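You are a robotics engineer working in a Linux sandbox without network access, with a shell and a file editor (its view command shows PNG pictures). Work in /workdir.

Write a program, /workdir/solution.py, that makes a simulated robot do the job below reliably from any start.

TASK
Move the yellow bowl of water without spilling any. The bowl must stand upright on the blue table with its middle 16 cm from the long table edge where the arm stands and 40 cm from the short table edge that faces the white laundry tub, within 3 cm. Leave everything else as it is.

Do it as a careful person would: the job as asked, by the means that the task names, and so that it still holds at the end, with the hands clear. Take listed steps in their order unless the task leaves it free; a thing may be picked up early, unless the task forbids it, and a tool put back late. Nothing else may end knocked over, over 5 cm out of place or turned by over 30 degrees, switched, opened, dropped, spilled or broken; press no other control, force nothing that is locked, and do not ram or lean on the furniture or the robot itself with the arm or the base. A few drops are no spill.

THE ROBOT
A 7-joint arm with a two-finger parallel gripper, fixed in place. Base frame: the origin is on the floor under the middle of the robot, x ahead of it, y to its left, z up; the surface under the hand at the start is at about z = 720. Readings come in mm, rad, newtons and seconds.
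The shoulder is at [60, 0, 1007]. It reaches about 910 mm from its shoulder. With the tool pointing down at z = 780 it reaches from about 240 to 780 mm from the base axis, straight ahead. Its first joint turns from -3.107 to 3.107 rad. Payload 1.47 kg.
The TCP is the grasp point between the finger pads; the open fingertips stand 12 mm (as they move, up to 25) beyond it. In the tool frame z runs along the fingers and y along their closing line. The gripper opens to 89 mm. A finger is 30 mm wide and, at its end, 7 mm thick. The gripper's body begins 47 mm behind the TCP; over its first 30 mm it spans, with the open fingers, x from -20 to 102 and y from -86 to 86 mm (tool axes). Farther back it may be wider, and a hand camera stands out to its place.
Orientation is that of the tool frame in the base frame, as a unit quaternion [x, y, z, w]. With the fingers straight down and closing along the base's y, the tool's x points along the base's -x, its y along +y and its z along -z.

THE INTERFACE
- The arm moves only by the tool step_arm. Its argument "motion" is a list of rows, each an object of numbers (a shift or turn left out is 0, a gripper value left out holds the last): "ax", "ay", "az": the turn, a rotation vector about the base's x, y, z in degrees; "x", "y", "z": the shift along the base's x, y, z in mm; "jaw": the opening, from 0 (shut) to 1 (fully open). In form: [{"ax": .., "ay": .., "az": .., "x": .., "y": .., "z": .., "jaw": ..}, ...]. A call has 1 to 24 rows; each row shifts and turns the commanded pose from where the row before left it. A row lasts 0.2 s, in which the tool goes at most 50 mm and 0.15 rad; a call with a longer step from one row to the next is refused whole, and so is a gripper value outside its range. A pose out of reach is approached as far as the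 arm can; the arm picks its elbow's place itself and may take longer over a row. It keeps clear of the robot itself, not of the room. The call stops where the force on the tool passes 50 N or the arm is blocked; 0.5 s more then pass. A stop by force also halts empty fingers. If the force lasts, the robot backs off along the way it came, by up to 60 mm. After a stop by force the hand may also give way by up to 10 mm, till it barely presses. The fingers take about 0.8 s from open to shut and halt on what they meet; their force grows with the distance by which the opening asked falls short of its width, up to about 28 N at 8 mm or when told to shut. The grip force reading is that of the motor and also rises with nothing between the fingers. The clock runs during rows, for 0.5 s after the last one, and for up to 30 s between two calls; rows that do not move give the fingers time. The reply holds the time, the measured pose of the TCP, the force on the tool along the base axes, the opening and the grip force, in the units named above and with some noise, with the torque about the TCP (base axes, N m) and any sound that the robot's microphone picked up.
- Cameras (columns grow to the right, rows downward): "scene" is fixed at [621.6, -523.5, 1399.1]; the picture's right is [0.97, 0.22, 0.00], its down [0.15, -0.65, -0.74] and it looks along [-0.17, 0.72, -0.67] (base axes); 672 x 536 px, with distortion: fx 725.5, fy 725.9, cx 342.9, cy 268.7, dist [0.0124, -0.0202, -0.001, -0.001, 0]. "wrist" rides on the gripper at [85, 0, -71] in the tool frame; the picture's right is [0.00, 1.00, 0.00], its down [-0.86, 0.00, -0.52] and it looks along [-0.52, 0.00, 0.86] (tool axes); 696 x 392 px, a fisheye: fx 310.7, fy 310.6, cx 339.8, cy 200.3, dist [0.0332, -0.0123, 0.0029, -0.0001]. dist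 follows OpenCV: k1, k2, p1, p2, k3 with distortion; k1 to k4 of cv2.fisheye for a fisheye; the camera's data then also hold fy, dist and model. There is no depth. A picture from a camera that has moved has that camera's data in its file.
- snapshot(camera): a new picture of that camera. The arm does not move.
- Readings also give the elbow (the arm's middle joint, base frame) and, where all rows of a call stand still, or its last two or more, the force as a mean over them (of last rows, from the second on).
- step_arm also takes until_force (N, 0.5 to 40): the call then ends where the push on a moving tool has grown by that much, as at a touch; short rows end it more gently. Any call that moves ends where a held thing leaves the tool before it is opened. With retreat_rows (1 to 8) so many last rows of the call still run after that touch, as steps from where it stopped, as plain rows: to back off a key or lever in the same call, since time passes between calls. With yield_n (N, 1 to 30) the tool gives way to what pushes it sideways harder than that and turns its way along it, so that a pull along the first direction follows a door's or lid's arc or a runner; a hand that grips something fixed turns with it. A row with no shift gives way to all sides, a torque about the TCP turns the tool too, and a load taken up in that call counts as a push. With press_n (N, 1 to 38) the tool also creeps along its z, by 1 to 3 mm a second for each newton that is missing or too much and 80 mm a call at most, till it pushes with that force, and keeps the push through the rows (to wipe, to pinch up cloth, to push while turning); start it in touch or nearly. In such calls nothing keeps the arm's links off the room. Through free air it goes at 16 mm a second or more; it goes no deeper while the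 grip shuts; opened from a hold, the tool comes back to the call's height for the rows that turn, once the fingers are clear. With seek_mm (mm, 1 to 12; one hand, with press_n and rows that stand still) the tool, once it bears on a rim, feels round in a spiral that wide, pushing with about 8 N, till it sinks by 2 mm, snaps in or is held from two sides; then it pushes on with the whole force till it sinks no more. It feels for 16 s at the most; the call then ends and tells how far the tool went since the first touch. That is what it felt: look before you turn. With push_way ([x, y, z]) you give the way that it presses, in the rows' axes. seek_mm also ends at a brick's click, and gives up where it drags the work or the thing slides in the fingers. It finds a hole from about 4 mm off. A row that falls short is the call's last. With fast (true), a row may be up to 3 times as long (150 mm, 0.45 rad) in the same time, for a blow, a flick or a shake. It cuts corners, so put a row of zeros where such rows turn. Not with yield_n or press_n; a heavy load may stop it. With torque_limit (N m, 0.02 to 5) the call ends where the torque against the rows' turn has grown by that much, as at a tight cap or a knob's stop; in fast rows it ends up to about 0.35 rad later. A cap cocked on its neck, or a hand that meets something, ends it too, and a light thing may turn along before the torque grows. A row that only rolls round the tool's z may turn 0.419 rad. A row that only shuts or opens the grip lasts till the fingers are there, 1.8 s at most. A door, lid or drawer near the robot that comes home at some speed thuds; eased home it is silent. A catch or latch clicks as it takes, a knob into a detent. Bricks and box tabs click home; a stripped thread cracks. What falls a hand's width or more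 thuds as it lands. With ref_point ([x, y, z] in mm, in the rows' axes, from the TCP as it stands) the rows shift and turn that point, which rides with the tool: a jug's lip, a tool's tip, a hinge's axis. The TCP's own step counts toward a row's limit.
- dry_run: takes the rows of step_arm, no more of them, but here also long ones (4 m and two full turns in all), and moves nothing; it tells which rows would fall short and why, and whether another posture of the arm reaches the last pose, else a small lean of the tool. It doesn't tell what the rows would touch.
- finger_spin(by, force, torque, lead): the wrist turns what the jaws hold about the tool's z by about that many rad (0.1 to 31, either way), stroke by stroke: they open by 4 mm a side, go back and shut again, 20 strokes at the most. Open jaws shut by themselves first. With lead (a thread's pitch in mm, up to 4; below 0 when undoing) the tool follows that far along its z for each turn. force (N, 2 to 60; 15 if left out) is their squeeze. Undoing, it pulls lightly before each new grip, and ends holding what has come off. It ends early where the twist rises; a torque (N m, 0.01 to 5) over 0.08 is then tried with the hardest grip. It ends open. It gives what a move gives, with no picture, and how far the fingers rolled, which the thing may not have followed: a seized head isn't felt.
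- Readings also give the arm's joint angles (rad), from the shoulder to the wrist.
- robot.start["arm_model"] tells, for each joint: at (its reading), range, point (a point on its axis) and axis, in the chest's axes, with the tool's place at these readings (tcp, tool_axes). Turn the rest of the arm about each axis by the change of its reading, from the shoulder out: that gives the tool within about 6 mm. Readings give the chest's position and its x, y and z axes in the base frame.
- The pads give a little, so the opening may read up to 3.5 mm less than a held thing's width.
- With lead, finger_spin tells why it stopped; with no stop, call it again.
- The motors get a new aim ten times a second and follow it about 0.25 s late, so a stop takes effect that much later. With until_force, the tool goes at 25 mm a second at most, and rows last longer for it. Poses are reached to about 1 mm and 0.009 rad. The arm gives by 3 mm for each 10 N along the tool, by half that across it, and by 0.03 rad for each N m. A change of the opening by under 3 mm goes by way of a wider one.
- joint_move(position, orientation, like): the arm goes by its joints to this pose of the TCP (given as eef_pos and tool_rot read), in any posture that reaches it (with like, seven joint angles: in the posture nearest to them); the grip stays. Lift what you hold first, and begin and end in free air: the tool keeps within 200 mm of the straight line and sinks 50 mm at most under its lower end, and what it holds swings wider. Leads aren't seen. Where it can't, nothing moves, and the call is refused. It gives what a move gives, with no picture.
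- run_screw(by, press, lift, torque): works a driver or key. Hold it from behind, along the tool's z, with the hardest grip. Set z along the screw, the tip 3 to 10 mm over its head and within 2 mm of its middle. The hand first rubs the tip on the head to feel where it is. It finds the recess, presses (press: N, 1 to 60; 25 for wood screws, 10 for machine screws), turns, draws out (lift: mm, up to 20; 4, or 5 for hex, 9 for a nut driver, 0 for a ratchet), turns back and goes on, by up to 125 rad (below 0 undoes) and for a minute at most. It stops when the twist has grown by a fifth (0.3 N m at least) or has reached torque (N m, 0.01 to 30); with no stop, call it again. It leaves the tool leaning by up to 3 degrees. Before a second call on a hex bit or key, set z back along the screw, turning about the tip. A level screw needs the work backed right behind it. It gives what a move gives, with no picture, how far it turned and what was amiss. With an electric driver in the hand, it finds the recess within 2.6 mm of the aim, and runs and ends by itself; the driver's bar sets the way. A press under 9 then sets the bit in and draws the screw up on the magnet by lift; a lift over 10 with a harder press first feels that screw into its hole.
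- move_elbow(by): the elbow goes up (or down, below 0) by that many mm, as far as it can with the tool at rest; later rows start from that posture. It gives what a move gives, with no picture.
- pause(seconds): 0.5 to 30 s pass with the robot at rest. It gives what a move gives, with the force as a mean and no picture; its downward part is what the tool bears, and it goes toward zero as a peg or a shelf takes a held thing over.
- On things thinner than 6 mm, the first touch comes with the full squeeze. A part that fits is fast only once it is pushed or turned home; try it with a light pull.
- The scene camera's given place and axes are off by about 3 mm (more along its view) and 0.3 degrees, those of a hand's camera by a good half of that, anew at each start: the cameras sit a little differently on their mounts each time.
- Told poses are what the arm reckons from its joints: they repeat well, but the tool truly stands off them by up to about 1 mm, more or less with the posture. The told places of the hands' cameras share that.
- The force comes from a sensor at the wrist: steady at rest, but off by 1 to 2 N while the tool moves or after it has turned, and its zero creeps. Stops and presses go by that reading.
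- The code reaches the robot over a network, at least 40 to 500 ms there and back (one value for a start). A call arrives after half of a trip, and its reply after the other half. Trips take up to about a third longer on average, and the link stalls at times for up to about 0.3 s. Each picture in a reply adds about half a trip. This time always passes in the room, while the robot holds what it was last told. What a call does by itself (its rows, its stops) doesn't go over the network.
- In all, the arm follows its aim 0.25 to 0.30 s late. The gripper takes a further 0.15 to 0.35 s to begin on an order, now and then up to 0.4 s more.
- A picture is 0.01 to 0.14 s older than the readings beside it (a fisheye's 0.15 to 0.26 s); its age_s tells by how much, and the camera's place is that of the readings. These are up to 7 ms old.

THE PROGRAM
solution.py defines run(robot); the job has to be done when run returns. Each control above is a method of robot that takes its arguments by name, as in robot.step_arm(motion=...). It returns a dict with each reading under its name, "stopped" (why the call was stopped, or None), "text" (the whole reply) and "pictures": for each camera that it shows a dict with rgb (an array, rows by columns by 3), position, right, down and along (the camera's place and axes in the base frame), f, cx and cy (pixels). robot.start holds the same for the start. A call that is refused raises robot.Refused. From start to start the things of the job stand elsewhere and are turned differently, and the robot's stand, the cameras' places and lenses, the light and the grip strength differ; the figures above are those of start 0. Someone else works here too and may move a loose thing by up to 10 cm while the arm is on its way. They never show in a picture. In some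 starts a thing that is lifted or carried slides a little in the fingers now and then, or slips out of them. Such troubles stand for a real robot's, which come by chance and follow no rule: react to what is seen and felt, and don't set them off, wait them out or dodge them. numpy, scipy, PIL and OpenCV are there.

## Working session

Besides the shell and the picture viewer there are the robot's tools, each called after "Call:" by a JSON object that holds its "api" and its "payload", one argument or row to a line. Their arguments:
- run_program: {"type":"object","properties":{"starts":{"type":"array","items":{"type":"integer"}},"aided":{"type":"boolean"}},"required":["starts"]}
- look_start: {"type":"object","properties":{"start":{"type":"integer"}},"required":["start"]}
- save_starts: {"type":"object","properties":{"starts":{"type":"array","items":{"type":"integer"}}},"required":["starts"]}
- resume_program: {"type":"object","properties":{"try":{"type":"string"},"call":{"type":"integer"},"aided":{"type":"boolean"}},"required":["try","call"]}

Start 0 reads:
time: 0.0
eef_pos: [463.4, -6.7, 987.4]
tool_rot: [0.0, 1.0, -0.002, 0.001]
contact_force: [0.0, 0.0, 0.0]
wrist_torque: [0.0, 0.0, 0.0]
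finger_gap: 88.8
grip_force: 0.0
joint angles: [1.489, 1.091, -2.019, 2.143, 0.927, 1.641, 2.353]
elbow: [128.1, 245.0, 1162.9]
chest position: [-0.0, 0.0, 1006.9]
chest axes: [[1.0, -0.0004, 0.0], [0.0004, 1.0, 0.0], [0.0, 0.0, 1.0]]
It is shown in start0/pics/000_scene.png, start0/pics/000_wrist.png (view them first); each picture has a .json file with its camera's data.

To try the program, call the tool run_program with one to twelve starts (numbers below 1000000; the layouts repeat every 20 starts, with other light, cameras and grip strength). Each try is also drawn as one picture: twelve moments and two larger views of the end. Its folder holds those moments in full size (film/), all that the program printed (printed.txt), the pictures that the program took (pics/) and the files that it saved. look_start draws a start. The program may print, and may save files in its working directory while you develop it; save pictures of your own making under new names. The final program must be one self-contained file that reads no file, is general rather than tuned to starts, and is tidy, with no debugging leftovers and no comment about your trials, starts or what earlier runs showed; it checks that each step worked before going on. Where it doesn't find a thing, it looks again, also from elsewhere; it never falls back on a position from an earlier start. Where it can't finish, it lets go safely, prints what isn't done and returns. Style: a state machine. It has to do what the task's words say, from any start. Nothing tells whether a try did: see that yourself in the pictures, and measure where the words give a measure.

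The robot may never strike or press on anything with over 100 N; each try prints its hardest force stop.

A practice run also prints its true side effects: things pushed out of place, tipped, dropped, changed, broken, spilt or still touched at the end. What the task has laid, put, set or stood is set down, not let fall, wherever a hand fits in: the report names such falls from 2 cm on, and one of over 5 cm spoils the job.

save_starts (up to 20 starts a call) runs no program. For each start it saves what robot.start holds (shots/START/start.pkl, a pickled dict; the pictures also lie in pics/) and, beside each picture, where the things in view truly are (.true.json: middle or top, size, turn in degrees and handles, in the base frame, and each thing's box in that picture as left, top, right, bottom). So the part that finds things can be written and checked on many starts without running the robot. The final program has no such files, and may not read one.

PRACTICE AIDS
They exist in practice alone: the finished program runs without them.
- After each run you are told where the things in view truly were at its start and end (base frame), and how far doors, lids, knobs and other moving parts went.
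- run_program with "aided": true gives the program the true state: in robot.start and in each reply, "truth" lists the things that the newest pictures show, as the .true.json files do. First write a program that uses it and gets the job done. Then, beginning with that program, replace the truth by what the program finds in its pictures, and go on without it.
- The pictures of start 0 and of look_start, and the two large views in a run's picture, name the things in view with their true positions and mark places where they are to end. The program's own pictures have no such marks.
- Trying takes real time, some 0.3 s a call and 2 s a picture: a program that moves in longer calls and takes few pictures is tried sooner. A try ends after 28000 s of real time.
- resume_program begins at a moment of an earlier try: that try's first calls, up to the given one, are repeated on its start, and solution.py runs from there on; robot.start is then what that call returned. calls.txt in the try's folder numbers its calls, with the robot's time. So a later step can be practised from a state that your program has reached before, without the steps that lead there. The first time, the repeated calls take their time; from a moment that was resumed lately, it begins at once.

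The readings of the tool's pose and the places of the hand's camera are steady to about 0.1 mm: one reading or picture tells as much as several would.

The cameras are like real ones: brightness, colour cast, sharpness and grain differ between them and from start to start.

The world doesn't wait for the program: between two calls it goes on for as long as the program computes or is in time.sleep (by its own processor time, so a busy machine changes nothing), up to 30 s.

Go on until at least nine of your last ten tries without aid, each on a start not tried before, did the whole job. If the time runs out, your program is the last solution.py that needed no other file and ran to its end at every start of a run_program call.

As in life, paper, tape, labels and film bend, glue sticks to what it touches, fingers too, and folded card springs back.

```bash
cd /workdir; ls -laR . | head -50; cat start0/pics/*.json; nproc; python3 -c "import cv2,numpy,scipy;print(cv2.__version__,numpy.__version__,scipy.__version__)"; pip list 2>/dev/null
```

```text
.:
total 16
drwxr-xr-x  4 agent agent 4096 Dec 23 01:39 .
drwxr-xr-x 22 root  root  4096 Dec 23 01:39 ..
drwxr-xr-x  2 agent agent 4096 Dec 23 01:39 pics
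drwxr-xr-x  3 agent agent 4096 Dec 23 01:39 start0

./pics:
total 8
drwxr-xr-x 2 agent agent 4096 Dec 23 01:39 .
drwxr-xr-x 4 agent agent 4096 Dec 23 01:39 ..

./start0:
total 12
drwxr-xr-x 3 agent agent 4096 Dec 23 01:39 .
drwxr-xr-x 4 agent agent 4096 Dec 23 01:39 ..
drwxr-xr-x 2 agent agent 4096 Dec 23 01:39 pics

./start0/pics:
total 820
drwxr-xr-x 2 agent agent   4096 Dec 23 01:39 .
drwxr-xr-x 3 agent agent   4096 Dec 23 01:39 ..
-rw-r--r-- 1 agent agent    273 Jan  1  1970 000_scene.json
-rw-r--r-- 1 agent agent 454885 Jan  1  1970 000_scene.png
-rw-r--r-- 1 agent agent    268 Jan  1  1970 000_wrist.json
-rw-r--r-- 1 agent agent 360946 Jan  1  1970 000_wrist.png
{"position": [621.6, -523.5, 1399.1], "right": [0.9744, 0.2249, 0.0], "down": [0.1505, -0.652, -0.7432], "along": [-0.1671, 0.7241, -0.6691], "f": 725.5, "cx": 342.9, "cy": 268.7, "fy": 725.9, "dist": [0.0124, -0.0202, -0.001, -0.001, 0], "model": "radial", "age_s": 0.109}{"position": [378.3, -6.6, 1057.8], "right": [0.0013, 1.0, -0.0047], "down": [0.856, 0.0012, 0.5171], "along": [0.5171, -0.0048, -0.856], "f": 310.7, "cx": 339.8, "cy": 200.3, "fy": 310.6, "dist": [0.0332, -0.0123, 0.0029, -0.0001], "model": "fisheye", "age_s": 0.192}2
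4.12.0 2.3.5 1.16.1
```

View /workdir/start0/pics/000_scene.png

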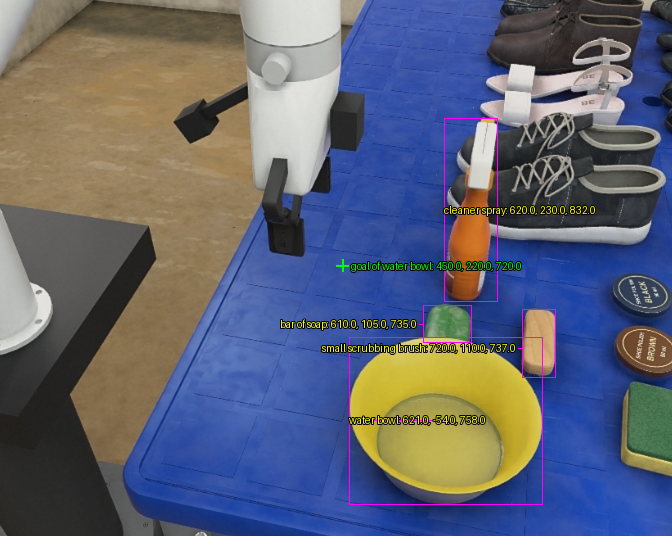

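View /workdir/start0/pics/000_wrist.png

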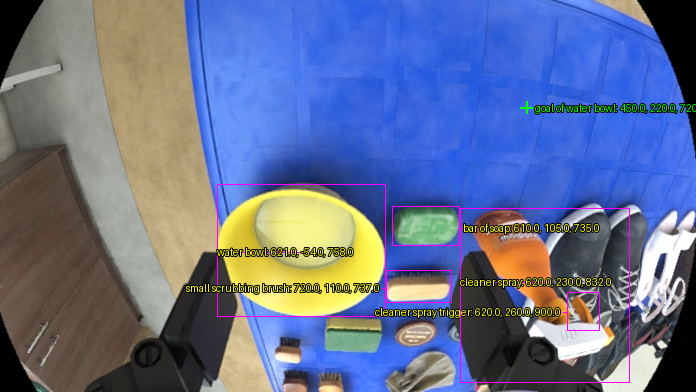

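Call:
{"api": "save_starts", "payload": {
  "starts": [0,1,2,3,4,5,6,7,8,9,10,11,12,13,14,15,16,17,18,19]
}}

```text
shots/0: start.pkl, pics/000_scene.true.json, pics/000_wrist.true.json
shots/1: start.pkl, pics/000_scene.true.json, pics/000_wrist.true.json
shots/2: start.pkl, pics/000_scene.true.json, pics/000_wrist.true.json
shots/3: start.pkl, pics/000_scene.true.json, pics/000_wrist.true.json
shots/4: start.pkl, pics/000_scene.true.json, pics/000_wrist.true.json
shots/5: start.pkl, pics/000_scene.true.json, pics/000_wrist.true.json
shots/6: start.pkl, pics/000_scene.true.json, pics/000_wrist.true.json
shots/7: start.pkl, pics/000_scene.true.json, pics/000_wrist.true.json
shots/8: start.pkl, pics/000_scene.true.json, pics/000_wrist.true.json
shots/9: start.pkl, pics/000_scene.true.json, pics/000_wrist.true.json
shots/10: start.pkl, pics/000_scene.true.json, pics/000_wrist.true.json
shots/11: start.pkl, pics/000_scene.true.json, pics/000_wrist.true.json
shots/12: start.pkl, pics/000_scene.true.json, pics/000_wrist.true.json
shots/13: start.pkl, pics/000_scene.true.json, pics/000_wrist.true.json
shots/14: start.pkl, pics/000_scene.true.json, pics/000_wrist.true.json
shots/15: start.pkl, pics/000_scene.true.json, pics/000_wrist.true.json
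shots/16: start.pkl, pics/000_scene.true.json, pics/000_wrist.true.json
shots/17: start.pkl, pics/000_scene.true.json, pics/000_wrist.true.json
shots/18: start.pkl, pics/000_scene.true.json, pics/000_wrist.true.json
shots/19: start.pkl, pics/000_scene.true.json, pics/000_wrist.true.json
```

Call:
{"api": "look_start", "payload": {
  "start": 1
}}

```text
time: 0.0
eef_pos: [493.1, -204.9, 932.3]
tool_rot: [0.0, 1.0, 0.0, 0.0]
contact_force: [0.0, 0.0, 0.0]
wrist_torque: [0.0, 0.0, 0.0]
finger_gap: 88.8
grip_force: 0.2
joint angles: [-0.201, 0.068, -0.246, 2.066, 0.021, 1.009, 2.684]
elbow: [126.9, -27.0, 1296.1]
chest position: [0.2, -0.1, 1006.8]
chest axes: [[1.0, -0.0004, 0.0], [0.0004, 1.0, 0.0], [0.0, 0.0, 1.0]]
pictures: runs/002_start1/pics/000_scene.png, runs/002_start1/pics/000_wrist.png
```

```bash
cd /workdir; ls shots/0 shots/0/pics; cat shots/0/pics/*.true.json; python3 -c "
import pickle
d=pickle.load(open('shots/0/start.pkl','rb'))
for k,v in d.items():
    if k!='pictures': print(k,':',v)
for c,p in d['pictures'].items(): print(c,{k:v for k,v in p.items() if k!='rgb'})
"
python3 -c "
import pickle,json,numpy as np,cv2
for cam in ['scene','wrist']:
  ims=[]
  for i in range(20):
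    d=pickle.load(open(f'shots/{i}/start.pkl','rb'))
    im=d['pictures'][cam]['rgb'][:,:,::-1].copy()
    if cam=='scene':
      t=json.load(open(f'shots/{i}/pics/000_scene.true.json'))
      print(i,im.shape,d['eef_pos'],d['pictures'][cam]['position'],d['pictures'][cam]['along'])
    im=cv2.resize(im,(672,536) if cam=='scene' else (696,392))
    cv2.putText(im,str(i),(10,30),0,1,(0,0,255),2)
    ims.append(im)
  for k in range(4):
    s=ims[k*6:k*6+6]
    while len(s)<6: s.append(0*s[0])
    cv2.imwrite(f'pics/m_{cam}{k}.png',np.vstack([np.hstack(s[:3]),np.hstack(s[3:])]))
"
```

```text
shots/0:
pics
start.pkl

shots/0/pics:
000_scene.json
000_scene.png
000_scene.true.json
000_wrist.json
000_wrist.png
000_wrist.true.json
{"time_s": 0.0, "things": [{"name": "water bowl", "centre": [621.0, -54.0, 758.0], "size": [196.0, 191.0, 76.0], "yaw": -92.0, "tilt": 0, "foot_top_z": [720.0, 796.0], "box": [349, 337, 542, 504]}, {"name": "bar of soap", "centre": [610.0, 105.0, 735.0], "size": [87.0, 57.0, 30.0], "yaw": -90.0, "tilt": 0, "foot_top_z": [720.0, 750.0], "box": [423, 305, 471, 342]}, {"name": "cleaner spray trigger", "centre": [620.0, 260.0, 900.0], "handles": [[620.0, 267.0, 895.0]], "moves": "turns", "axis": [-1.0, 0.0, 0.0], "pivot": [620.0, 256.0, 923.0], "now": -0.0, "shut_open": [0.0, 20.0]}, {"name": "cleaner spray", "centre": [620.0, 230.0, 832.0], "size": [99.0, 52.0, 225.0], "yaw": -90.0, "tilt": 0, "foot_top_z": [720.0, 945.0], "box": [444, 118, 497, 301]}, {"name": "small scrubbing brush", "centre": [720.0, 110.0, 737.0], "size": [95.0, 36.0, 34.0], "yaw": -90.0, "tilt": 0, "foot_top_z": [720.0, 754.0], "box": [522, 309, 555, 377]}]}{"time_s": 0.0, "things": [{"name": "water bowl", "centre": [621.0, -54.0, 758.0], "size": [196.0, 191.0, 76.0], "yaw": -92.0,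 "tilt": 0, "foot_top_z": [720.0, 796.0], "box": [217, 184, 385, 316]}, {"name": "bar of soap", "centre": [610.0, 105.0, 735.0], "size": [87.0, 57.0, 30.0], "yaw": -90.0, "tilt": 0, "foot_top_z": [720.0, 750.0], "box": [392, 206, 459, 245]}, {"name": "cleaner spray trigger", "centre": [620.0, 260.0, 900.0], "handles": [[620.0, 267.0, 895.0]], "moves": "turns", "axis": [-1.0, 0.0, 0.0], "pivot": [620.0, 256.0, 923.0], "now": -0.0, "shut_open": [0.0, 20.0], "box": [567, 292, 599, 330]}, {"name": "cleaner spray", "centre": [620.0, 230.0, 832.0], "size": [99.0, 52.0, 225.0], "yaw": -90.0, "tilt": 0, "foot_top_z": [720.0, 945.0], "box": [460, 208, 629, 382]}, {"name": "small scrubbing brush", "centre": [720.0, 110.0, 737.0], "size": [95.0, 36.0, 34.0], "yaw": -90.0, "tilt": 0, "foot_top_z": [720.0, 754.0], "box": [386, 270, 451, 302]}]}stopped : None
text : time: 0.0
eef_pos: [463.4, -6.7, 987.4]
tool_rot: [0.0, 1.0, -0.002, 0.001]
contact_force: [0.0, 0.0, 0.0]
wrist_torque: [0.0, 0.0, 0.0]
finger_gap: 88.8
grip_force: 0.0
joint angles: [1.489, 1.091, -2.019, 2.143, 0.927, 1.641, 2.353]
elbow: [128.1, 245.0, 1162.9]
chest position: [-0.0, 0.0, 1006.9]
chest axes: [[1.0, -0.0004, 0.0], [0.0004, 1.0, 0.0], [0.0, 0.0, 1.0]]
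time : 0.0
eef_pos : [463.4, -6.7, 987.4]
tool_rot : [0.0, 1.0, -0.002, 0.001]
contact_force : [0.0, 0.0, 0.0]
wrist_torque : [0.0, 0.0, 0.0]
finger_gap : 88.8
grip_force : 0.0
joint angles : [1.489, 1.091, -2.019, 2.143, 0.927, 1.641, 2.353]
elbow : [128.1, 245.0, 1162.9]
chest position : [-0.0, 0.0, 1006.9]
chest axes : [[1.0, -0.0004, 0.0], [0.0004, 1.0, 0.0], [0.0, 0.0, 1.0]]
arm_model : {'at': [1.48946, 1.09031, -2.01917, 2.14292, 0.92764, 1.64078, 2.35253], 'range': [[-3.05433, 3.05433], [-2.02458, 2.05949], [-3.05433, 3.05433], [-0.05236, 3.15905], [-3.05433, 3.05433], [-1.65806, 3.10669], [-3.05433, 3.05433]], 'point': [[60.0, 0.0, 0.0], [60.0, 0.0, 0.0], [81.1, 259.0, 135.4], [127.4, 244.6, 155.6], [409.7, 48.3, 226.8], [409.7, 48.3, 226.8], [463.3, -6.0, 130.1]], 'axis': [[0.0, 0.0, 1.0], [-0.9967, 0.0812, 0.0], [0.072, 0.8838, 0.4622], [0.4659, 0.3799, -0.7991], [0.7025, -0.708, 0.073], [0.71, 0.7043, -0.0017], [0.0009, -0.0034, -1.0]], 'slides': [False, False, False, False, False, False, False], 'tcp': [463.4, -6.5, -19.7], 'tool_axes': [[-1.0, 0.0003, -0.0009], [0.0003, 1.0, -0.0034], [0.0009, -0.0034, -1.0]]}
scene {'position': array([ 621.6, -523.5, 1399.1]), 'right': array([0.9744, 0.2249, 0.    ]), 'down': array([ 0.1505, -0.652 , -0.7432]), 'along': array([-0.1671,  0.7241, -0.6691]), 'f': 725.5, 'cx': 342.9, 'cy': 268.7, 'fy': 725.9, 'dist': array([ 0.0124, -0.0202, -0.001 , -0.001 ,  0.    ]), 'model': 'radial', 'age_s': 0.109}
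wrist {'position': array([ 378.3,   -6.6, 1057.8]), 'right': array([ 0.0013,  1.    , -0.0047]), 'down': array([0.856 , 0.0012, 0.5171]), 'along': array([ 0.5171, -0.0048, -0.856 ]), 'f': 310.7, 'cx': 339.8, 'cy': 200.3, 'fy': 310.6, 'dist': array([ 0.0332, -0.0123,  0.0029, -0.0001]), 'model': 'fisheye', 'age_s': 0.192}
0 (536, 672, 3) [463.4, -6.7, 987.4] [ 621.6 -523.5 1399.1] [-0.1671  0.7241 -0.6691]
1 (536, 672, 3) [493.1, -204.9, 932.3] [ 880.6 -335.6 1478.8] [-0.4996  0.4649 -0.731 ]
2 (536, 672, 3) [523.0, -109.6, 909.3] [ 829.9  638.5 1306.9] [-0.4391 -0.7124 -0.5475]
3 (536, 672, 3) [411.7, 276.3, 961.2] [  92.3 -564.9 1758.6] [ 0.2975  0.5598 -0.7734]
4 (536, 672, 3) [291.2, 388.9, 996.1] [ 715.5 -311.7 1521.8] [-0.3726  0.4869 -0.79  ]
5 (536, 672, 3) [422.8, 3.5, 1012.3] [ 700.2 -503.9 1469.9] [-0.2452  0.6491 -0.7201]
6 (536, 672, 3) [419.4, 0.3, 1012.7] [ -79.8  404.4 1259.7] [ 0.6827 -0.5256 -0.5076]
7 (536, 672, 3) [342.0, 281.5, 920.2] [ 681.6 -556.8 1380.1] [-0.2328  0.7092 -0.6655]
8 (536, 672, 3) [466.1, 77.7, 964.2] [ 827.1  626.9 1309.1] [-0.3827 -0.7482 -0.542 ]
9 (536, 672, 3) [511.1, -138.4, 944.4] [ 194.9  418.8 1502.1] [ 0.2989 -0.5003 -0.8127]
10 (536, 672, 3) [287.1, 279.5, 933.9] [ 531.7 -411.7 1480.6] [-0.0383  0.6254 -0.7794]
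11 (536, 672, 3) [441.3, 300.1, 1008.0] [ 975.8  -39.6 1410.8] [-0.682   0.1283 -0.72  ]
12 (536, 672, 3) [341.6, 116.8, 943.1] [ 858.   565.3 1346. ] [-0.4766 -0.6354 -0.6076]
13 (536, 672, 3) [469.1, -251.7, 948.8] [ 119.9  459.8 1420.5] [ 0.3926 -0.5792 -0.7144]
14 (536, 672, 3) [439.7, 149.3, 932.9] [ 799.9 -287.4 1462. ] [-0.4947  0.4039 -0.7695]
15 (536, 672, 3) [349.2, 400.2, 986.1] [ 996.5 -110.1 1510.9] [-0.5635  0.2139 -0.7979]
16 (536, 672, 3) [529.0, 78.8, 936.3] [ 138.7  604.9 1300.9] [ 0.3901 -0.7109 -0.5852]
17 (536, 672, 3) [478.4, 133.0, 971.6] [ 878.   698.  1730.7] [-0.3513 -0.5559 -0.7534]
18 (536, 672, 3) [524.7, -99.5, 910.3] [ 192.6  608.6 1348.5] [ 0.2621 -0.7728 -0.578 ]
19 (536, 672, 3) [427.1, -203.5, 914.7] [ 732.7  648.1 1279.6] [-0.4239 -0.7423 -0.519 ]
```

View /workdir/runs/002_start1/pics/000_scene.png

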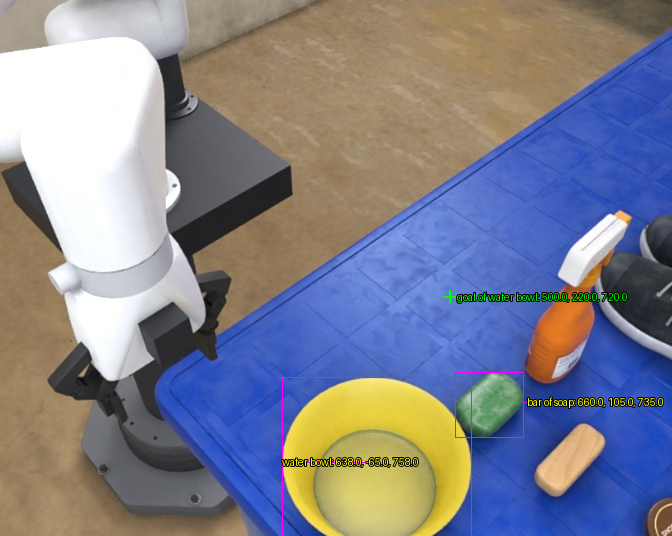

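View /workdir/pics/m_scene0.png

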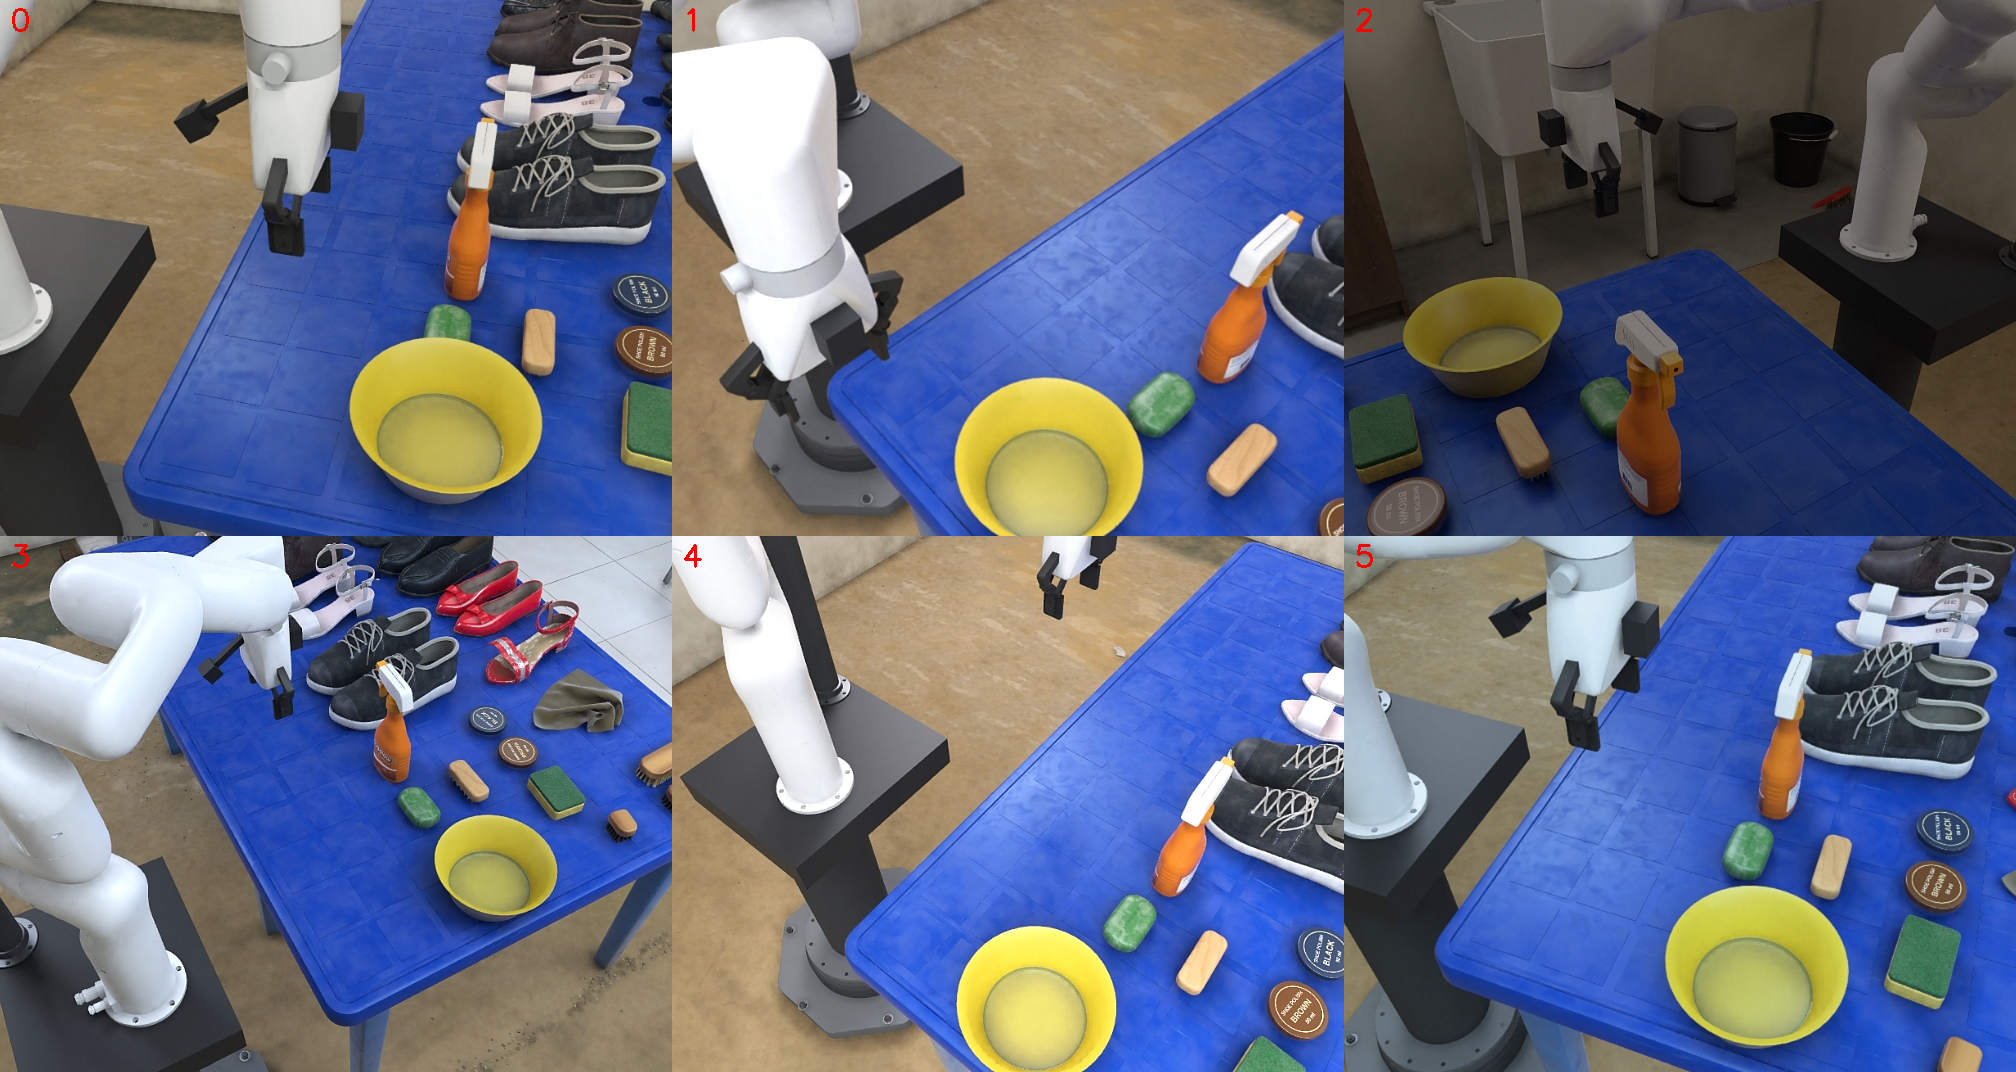

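View /workdir/pics/m_scene1.png

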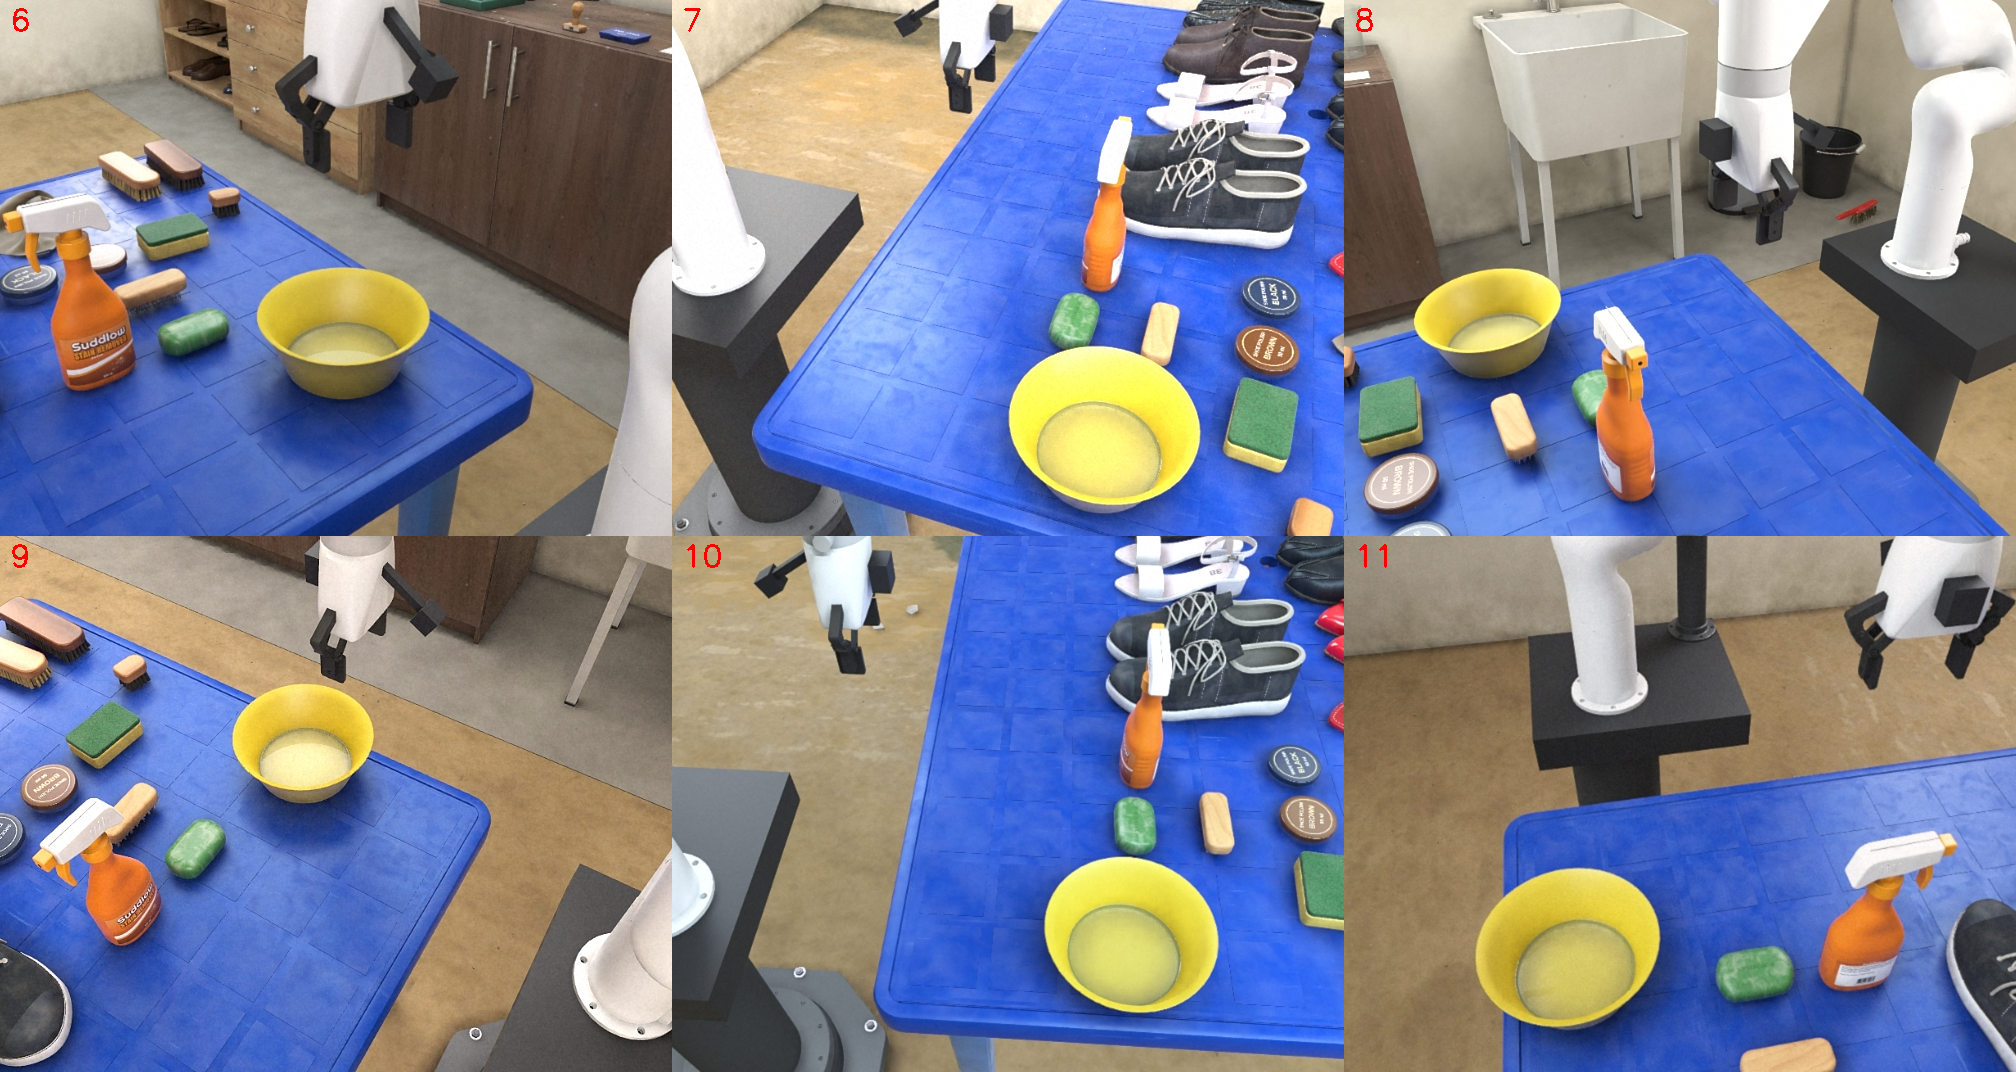

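View /workdir/pics/m_scene2.png

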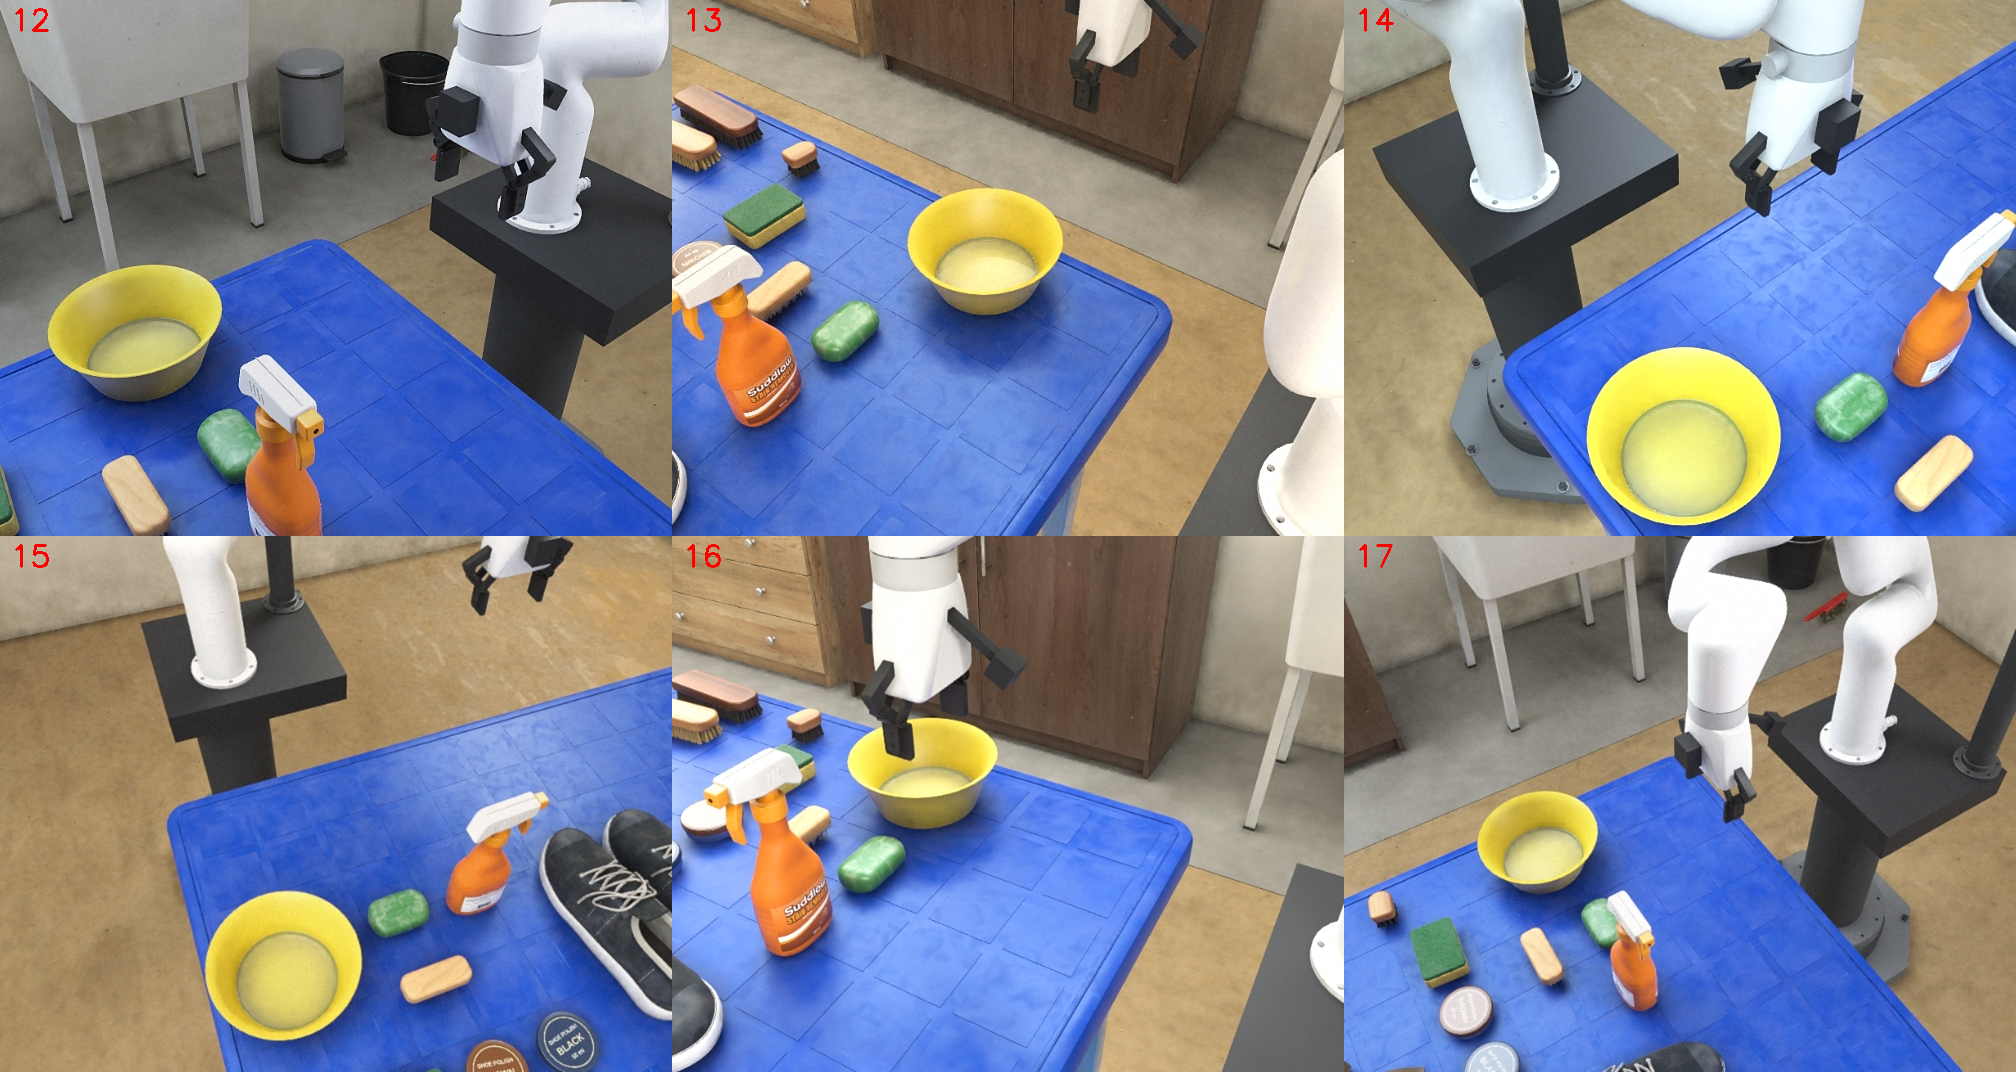

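View /workdir/pics/m_wrist0.png

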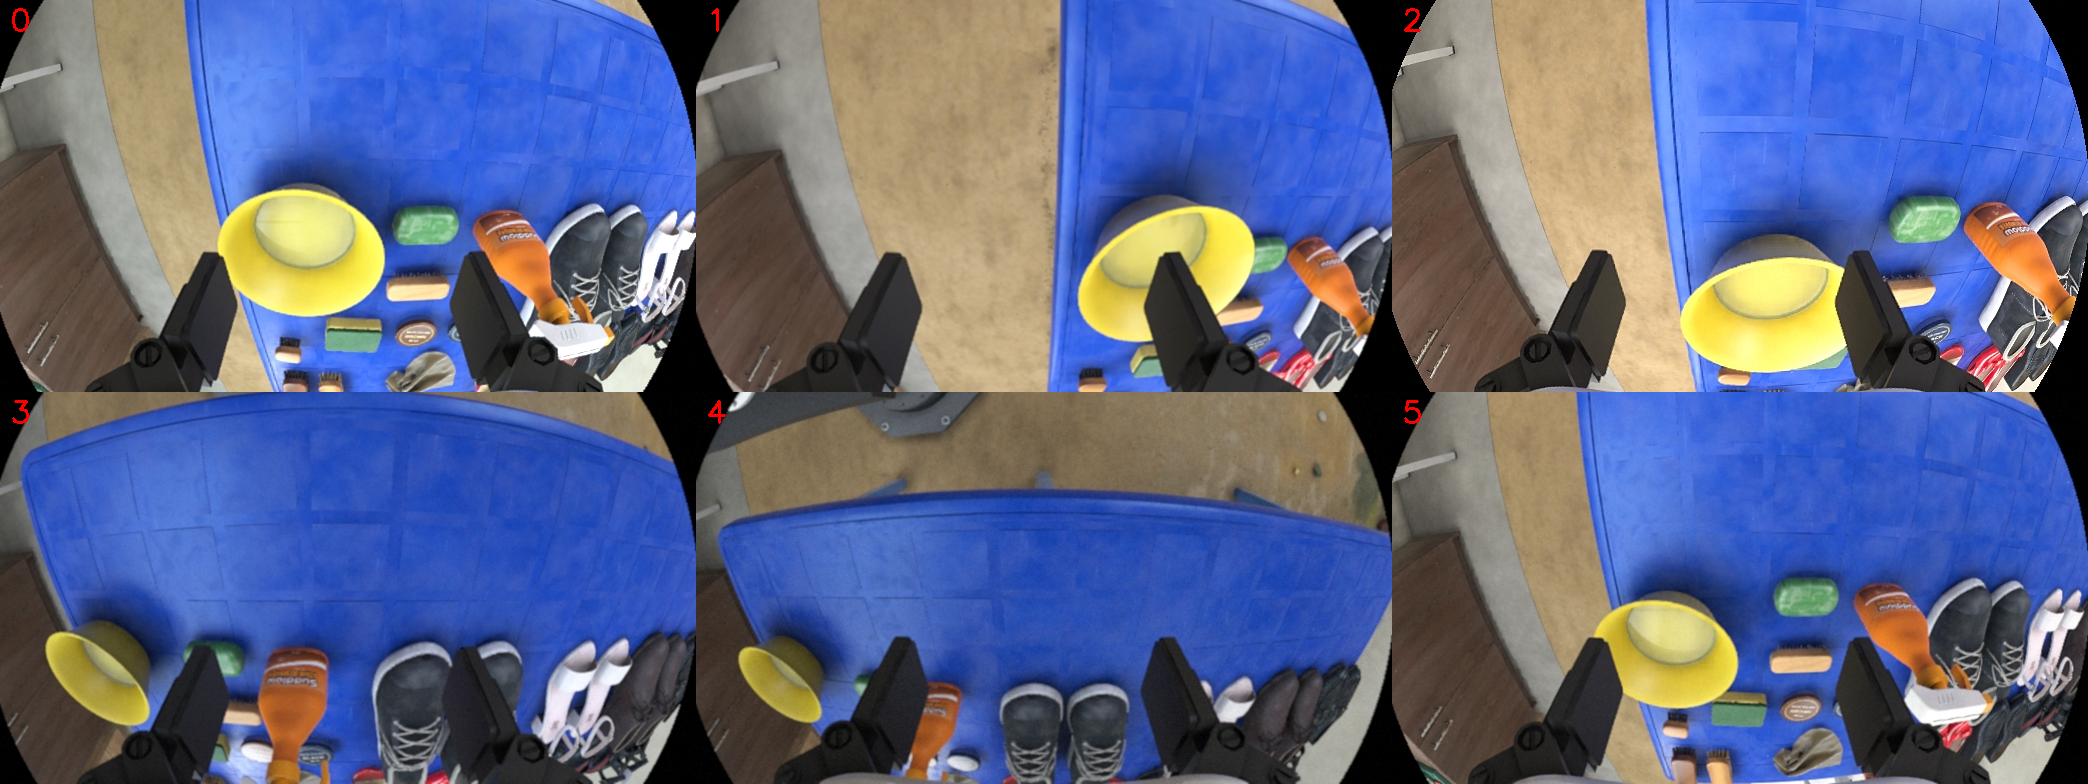

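```bash
cd /workdir; python3 -c "
import json
for i in range(20):
    T={}
    for c in ['scene','wrist']:
        for t in json.load(open(f'shots/{i}/pics/000_{c}.true.json'))['things']: T[t['name']]=t
    print(i,T['water bowl']['size'],[(n[:9],t['centre'],t.get('yaw')) for n,t in T.items() if 'trigger' not in n])
"
```

```text
0 [196.0, 191.0, 76.0] [('water bow', [621.0, -54.0, 758.0], -92.0), ('bar of so', [610.0, 105.0, 735.0], -90.0), ('cleaner s', [620.0, 230.0, 832.0], -90.0), ('small scr', [720.0, 110.0, 737.0], -90.0)]
1 [196.0, 191.0, 76.0] [('water bow', [638.0, -65.0, 758.0], -79.0), ('bar of so', [660.0, 105.0, 735.0], -90.0)]
2 [196.0, 191.0, 76.0] [('water bow', [702.0, -62.0, 758.0], 0.0), ('bar of so', [610.0, 105.0, 735.0], -90.0), ('small scr', [720.0, 110.0, 737.0], -90.0), ('cleaner s', [620.0, 230.0, 832.0], -90.0), ('sponge', [850.0, 15.0, 736.0], None), ('polish da', [900.0, -105.0, 739.0], -100.0), ('brown pol', [850.0, 130.0, 738.0], 80.0), ('brown pol', [850.0, 130.0, 729.0], 80.0)]
3 [196.0, 191.0, 76.0] [('water bow', [628.0, -89.0, 758.0], -91.0), ('cleaner s', [620.0, 230.0, 832.0], -90.0), ('bar of so', [610.0, 105.0, 735.0], -90.0), ('trainer', [728.0, 502.0, 777.0], 180.0), ('small scr', [720.0, 110.0, 737.0], -90.0)]
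4 [196.0, 191.0, 76.0] [('water bow', [580.0, -85.0, 758.0], 169.0), ('cleaner s', [620.0, 230.0, 832.0], -90.0)]
5 [196.0, 191.0, 76.0] [('water bow', [624.0, -86.0, 758.0], -11.0), ('bar of so', [560.0, 105.0, 735.0], -90.0), ('cleaner s', [570.0, 230.0, 832.0], -90.0), ('small scr', [670.0, 110.0, 737.0], -90.0)]
6 [196.0, 191.0, 76.0] [('water bow', [463.0, -14.0, 758.0], 84.0), ('bar of so', [610.0, 105.0, 735.0], -90.0), ('cleaner s', [620.0, 230.0, 832.0], -90.0), ('small scr', [720.0, 110.0, 737.0], -90.0)]
7 [196.0, 191.0, 76.0] [('water bow', [634.0, -125.0, 758.0], 82.0), ('cleaner s', [570.0, 180.0, 832.0], -90.0), ('bar of so', [560.0, 55.0, 735.0], -90.0), ('trainer', [678.0, 452.0, 777.0], 180.0), ('small scr', [670.0, 60.0, 737.0], -90.0)]
8 [196.0, 191.0, 76.0] [('water bow', [750.0, -124.0, 758.0], 87.0), ('cleaner s', [670.0, 180.0, 832.0], -90.0), ('bar of so', [660.0, 55.0, 735.0], -90.0), ('small scr', [770.0, 60.0, 737.0], -90.0)]
9 [196.0, 191.0, 76.0] [('water bow', [566.0, -96.0, 758.0], 81.0), ('bar of so', [610.0, 105.0, 735.0], -90.0), ('small scr', [720.0, 110.0, 737.0], -90.0), ('cleaner s', [620.0, 230.0, 832.0], -90.0), ('sponge', [850.0, 15.0, 736.0], None), ('polish da', [900.0, -105.0, 739.0], -100.0)]
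10 [196.0, 191.0, 76.0] [('water bow', [638.0, -37.0, 758.0], -175.0), ('cleaner s', [670.0, 280.0, 832.0], -90.0), ('bar of so', [660.0, 155.0, 735.0], -90.0)]
11 [196.0, 191.0, 76.0] [('water bow', [565.0, -94.0, 758.0], 79.0), ('cleaner s', [620.0, 230.0, 832.0], -90.0), ('bar of so', [610.0, 105.0, 735.0], -90.0), ('trainer', [728.0, 502.0, 777.0], 180.0), ('small scr', [720.0, 110.0, 737.0], -90.0)]
12 [196.0, 191.0, 76.0] [('water bow', [676.0, -80.0, 758.0], -82.0), ('cleaner s', [670.0, 230.0, 832.0], -90.0), ('bar of so', [660.0, 105.0, 735.0], -90.0)]
13 [196.0, 191.0, 76.0] [('water bow', [529.0, -76.0, 758.0], -93.0), ('bar of so', [610.0, 105.0, 735.0], -90.0)]
14 [196.0, 191.0, 76.0] [('water bow', [535.0, -76.0, 758.0], -85.0), ('cleaner s', [620.0, 230.0, 832.0], -90.0), ('bar of so', [610.0, 105.0, 735.0], -90.0), ('small scr', [720.0, 110.0, 737.0], -90.0), ('trainer', [725.0, 385.0, 777.0], -177.0)]
15 [196.0, 191.0, 76.0] [('water bow', [695.0, -73.0, 758.0], -169.0), ('cleaner s', [670.0, 230.0, 832.0], -90.0)]
16 [196.0, 191.0, 76.0] [('water bow', [638.0, -51.0, 758.0], 91.0), ('cleaner s', [620.0, 230.0, 832.0], -90.0), ('bar of so', [610.0, 105.0, 735.0], -90.0), ('small scr', [720.0, 110.0, 737.0], -90.0), ('brown pol', [850.0, 130.0, 738.0], 80.0), ('sponge', [850.0, 15.0, 736.0], None), ('brown pol', [850.0, 130.0, 729.0], 80.0), ('black pol', [850.0, 230.0, 738.0], 100.0), ('trainer', [725.0, 385.0, 777.0], -177.0), ('black pol', [850.0, 230.0, 729.0], 100.0)]
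17 [196.0, 191.0, 76.0] [('water bow', [687.0, -69.0, 758.0], 179.0), ('cleaner s', [670.0, 230.0, 832.0], -90.0), ('bar of so', [660.0, 105.0, 735.0], -90.0), ('small scr', [770.0, 110.0, 737.0], -90.0), ('trainer', [775.0, 385.0, 777.0], -177.0)]
18 [196.0, 191.0, 76.0] [('water bow', [640.0, -136.0, 758.0], 176.0), ('bar of so', [560.0, 55.0, 735.0], -90.0), ('small scr', [670.0, 60.0, 737.0], -90.0), ('cleaner s', [570.0, 180.0, 832.0], -90.0), ('sponge', [800.0, -35.0, 736.0], None), ('brown pol', [800.0, 80.0, 738.0], 80.0), ('polish da', [850.0, -155.0, 739.0], -100.0), ('brown pol', [800.0, 80.0, 729.0], 80.0), ('black pol', [800.0, 180.0, 738.0], 100.0), ('black pol', [800.0, 180.0, 729.0], 100.0)]
19 [196.0, 191.0, 76.0] [('water bow', [609.0, -109.0, 758.0], -88.0), ('bar of so', [560.0, 105.0, 735.0], -90.0), ('small scr', [670.0, 110.0, 737.0], -90.0)]
```

```bash
mkdir -p /workdir/dev; cd /workdir; cat > dev/cam.py <<'E'
import numpy as np, cv2, pickle, json
class Camera:
    def __init__(s,p):
        s.rgb=np.asarray(p['rgb']); s.pos=np.array(p['position'],float)
        s.R=np.array([p['right'],p['down'],p['along']],float)
        s.K=np.array([[p['f'],0,p['cx']],[0,p.get('fy',p['f']),p['cy']],[0,0,1]],float)
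        s.d=np.array(p.get('dist',[0]*5),float); s.fish=p.get('model')=='fisheye'
    def project(s,P):
        c=(np.asarray(P,float).reshape(-1,3)-s.pos)@s.R.T
        if s.fish:
            r=np.hypot(c[:,0],c[:,1])+1e-9; t=np.arctan2(r,c[:,2]); k=s.d
            td=t*(1+k[0]*t**2+k[1]*t**4+k[2]*t**6+k[3]*t**8)
            xy=c[:,:2]*(td/r)[:,None]
            return xy*[s.K[0,0],s.K[1,1]]+s.K[:2,2]
        return cv2.projectPoints(c,np.zeros(3),np.zeros(3),s.K,s.d)[0][:,0]
def load(i):
    d=pickle.load(open(f'/workdir/shots/{i}/start.pkl','rb'))
    T={}
    for c in ['scene','wrist']:
        for t in json.load(open(f'/workdir/shots/{i}/pics/000_{c}.true.json'))['things']: T[t['name']]=t
    return d,T
E
cat > dev/prof.py <<'E'
from cam import *
ims=[]
for i,c in [(6,'scene'),(8,'scene'),(16,'scene'),(3,'wrist'),(10,'scene'),(4,'wrist')]:
    d,T=load(i); C=Camera(d['pictures'][c]); b=np.array(T['water bowl']['centre'])
    u=C.project(b)[0].astype(int); h=100 if c=='scene' else 60; S=600//(2*h)
    im=cv2.copyMakeBorder(C.rgb[:,:,::-1],h,h,h,h,0)[u[1]:u[1]+2*h,u[0]:u[0]+2*h]
    im=cv2.resize(im,None,fx=S,fy=S,interpolation=cv2.INTER_CUBIC)
    a=np.linspace(0,2*np.pi,60)
    for r,z,col in [(96.5,795,(0,0,255)),(60,722,(0,255,0)),(66,745,(255,0,255))]:
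        P=np.c_[b[0]+r*np.cos(a),b[1]+r*np.sin(a),0*a+z]
        for p in (C.project(P)-u+h+.5)*S-.5: cv2.circle(im,(int(p[0]),int(p[1])),1,col,-1)
    ims.append(im)
cv2.imwrite('/workdir/pics/prof.png',np.vstack([np.hstack(ims[:3]),np.hstack(ims[3:])]))
E
cd dev; python3 prof.py
```

```text
(no output)
```

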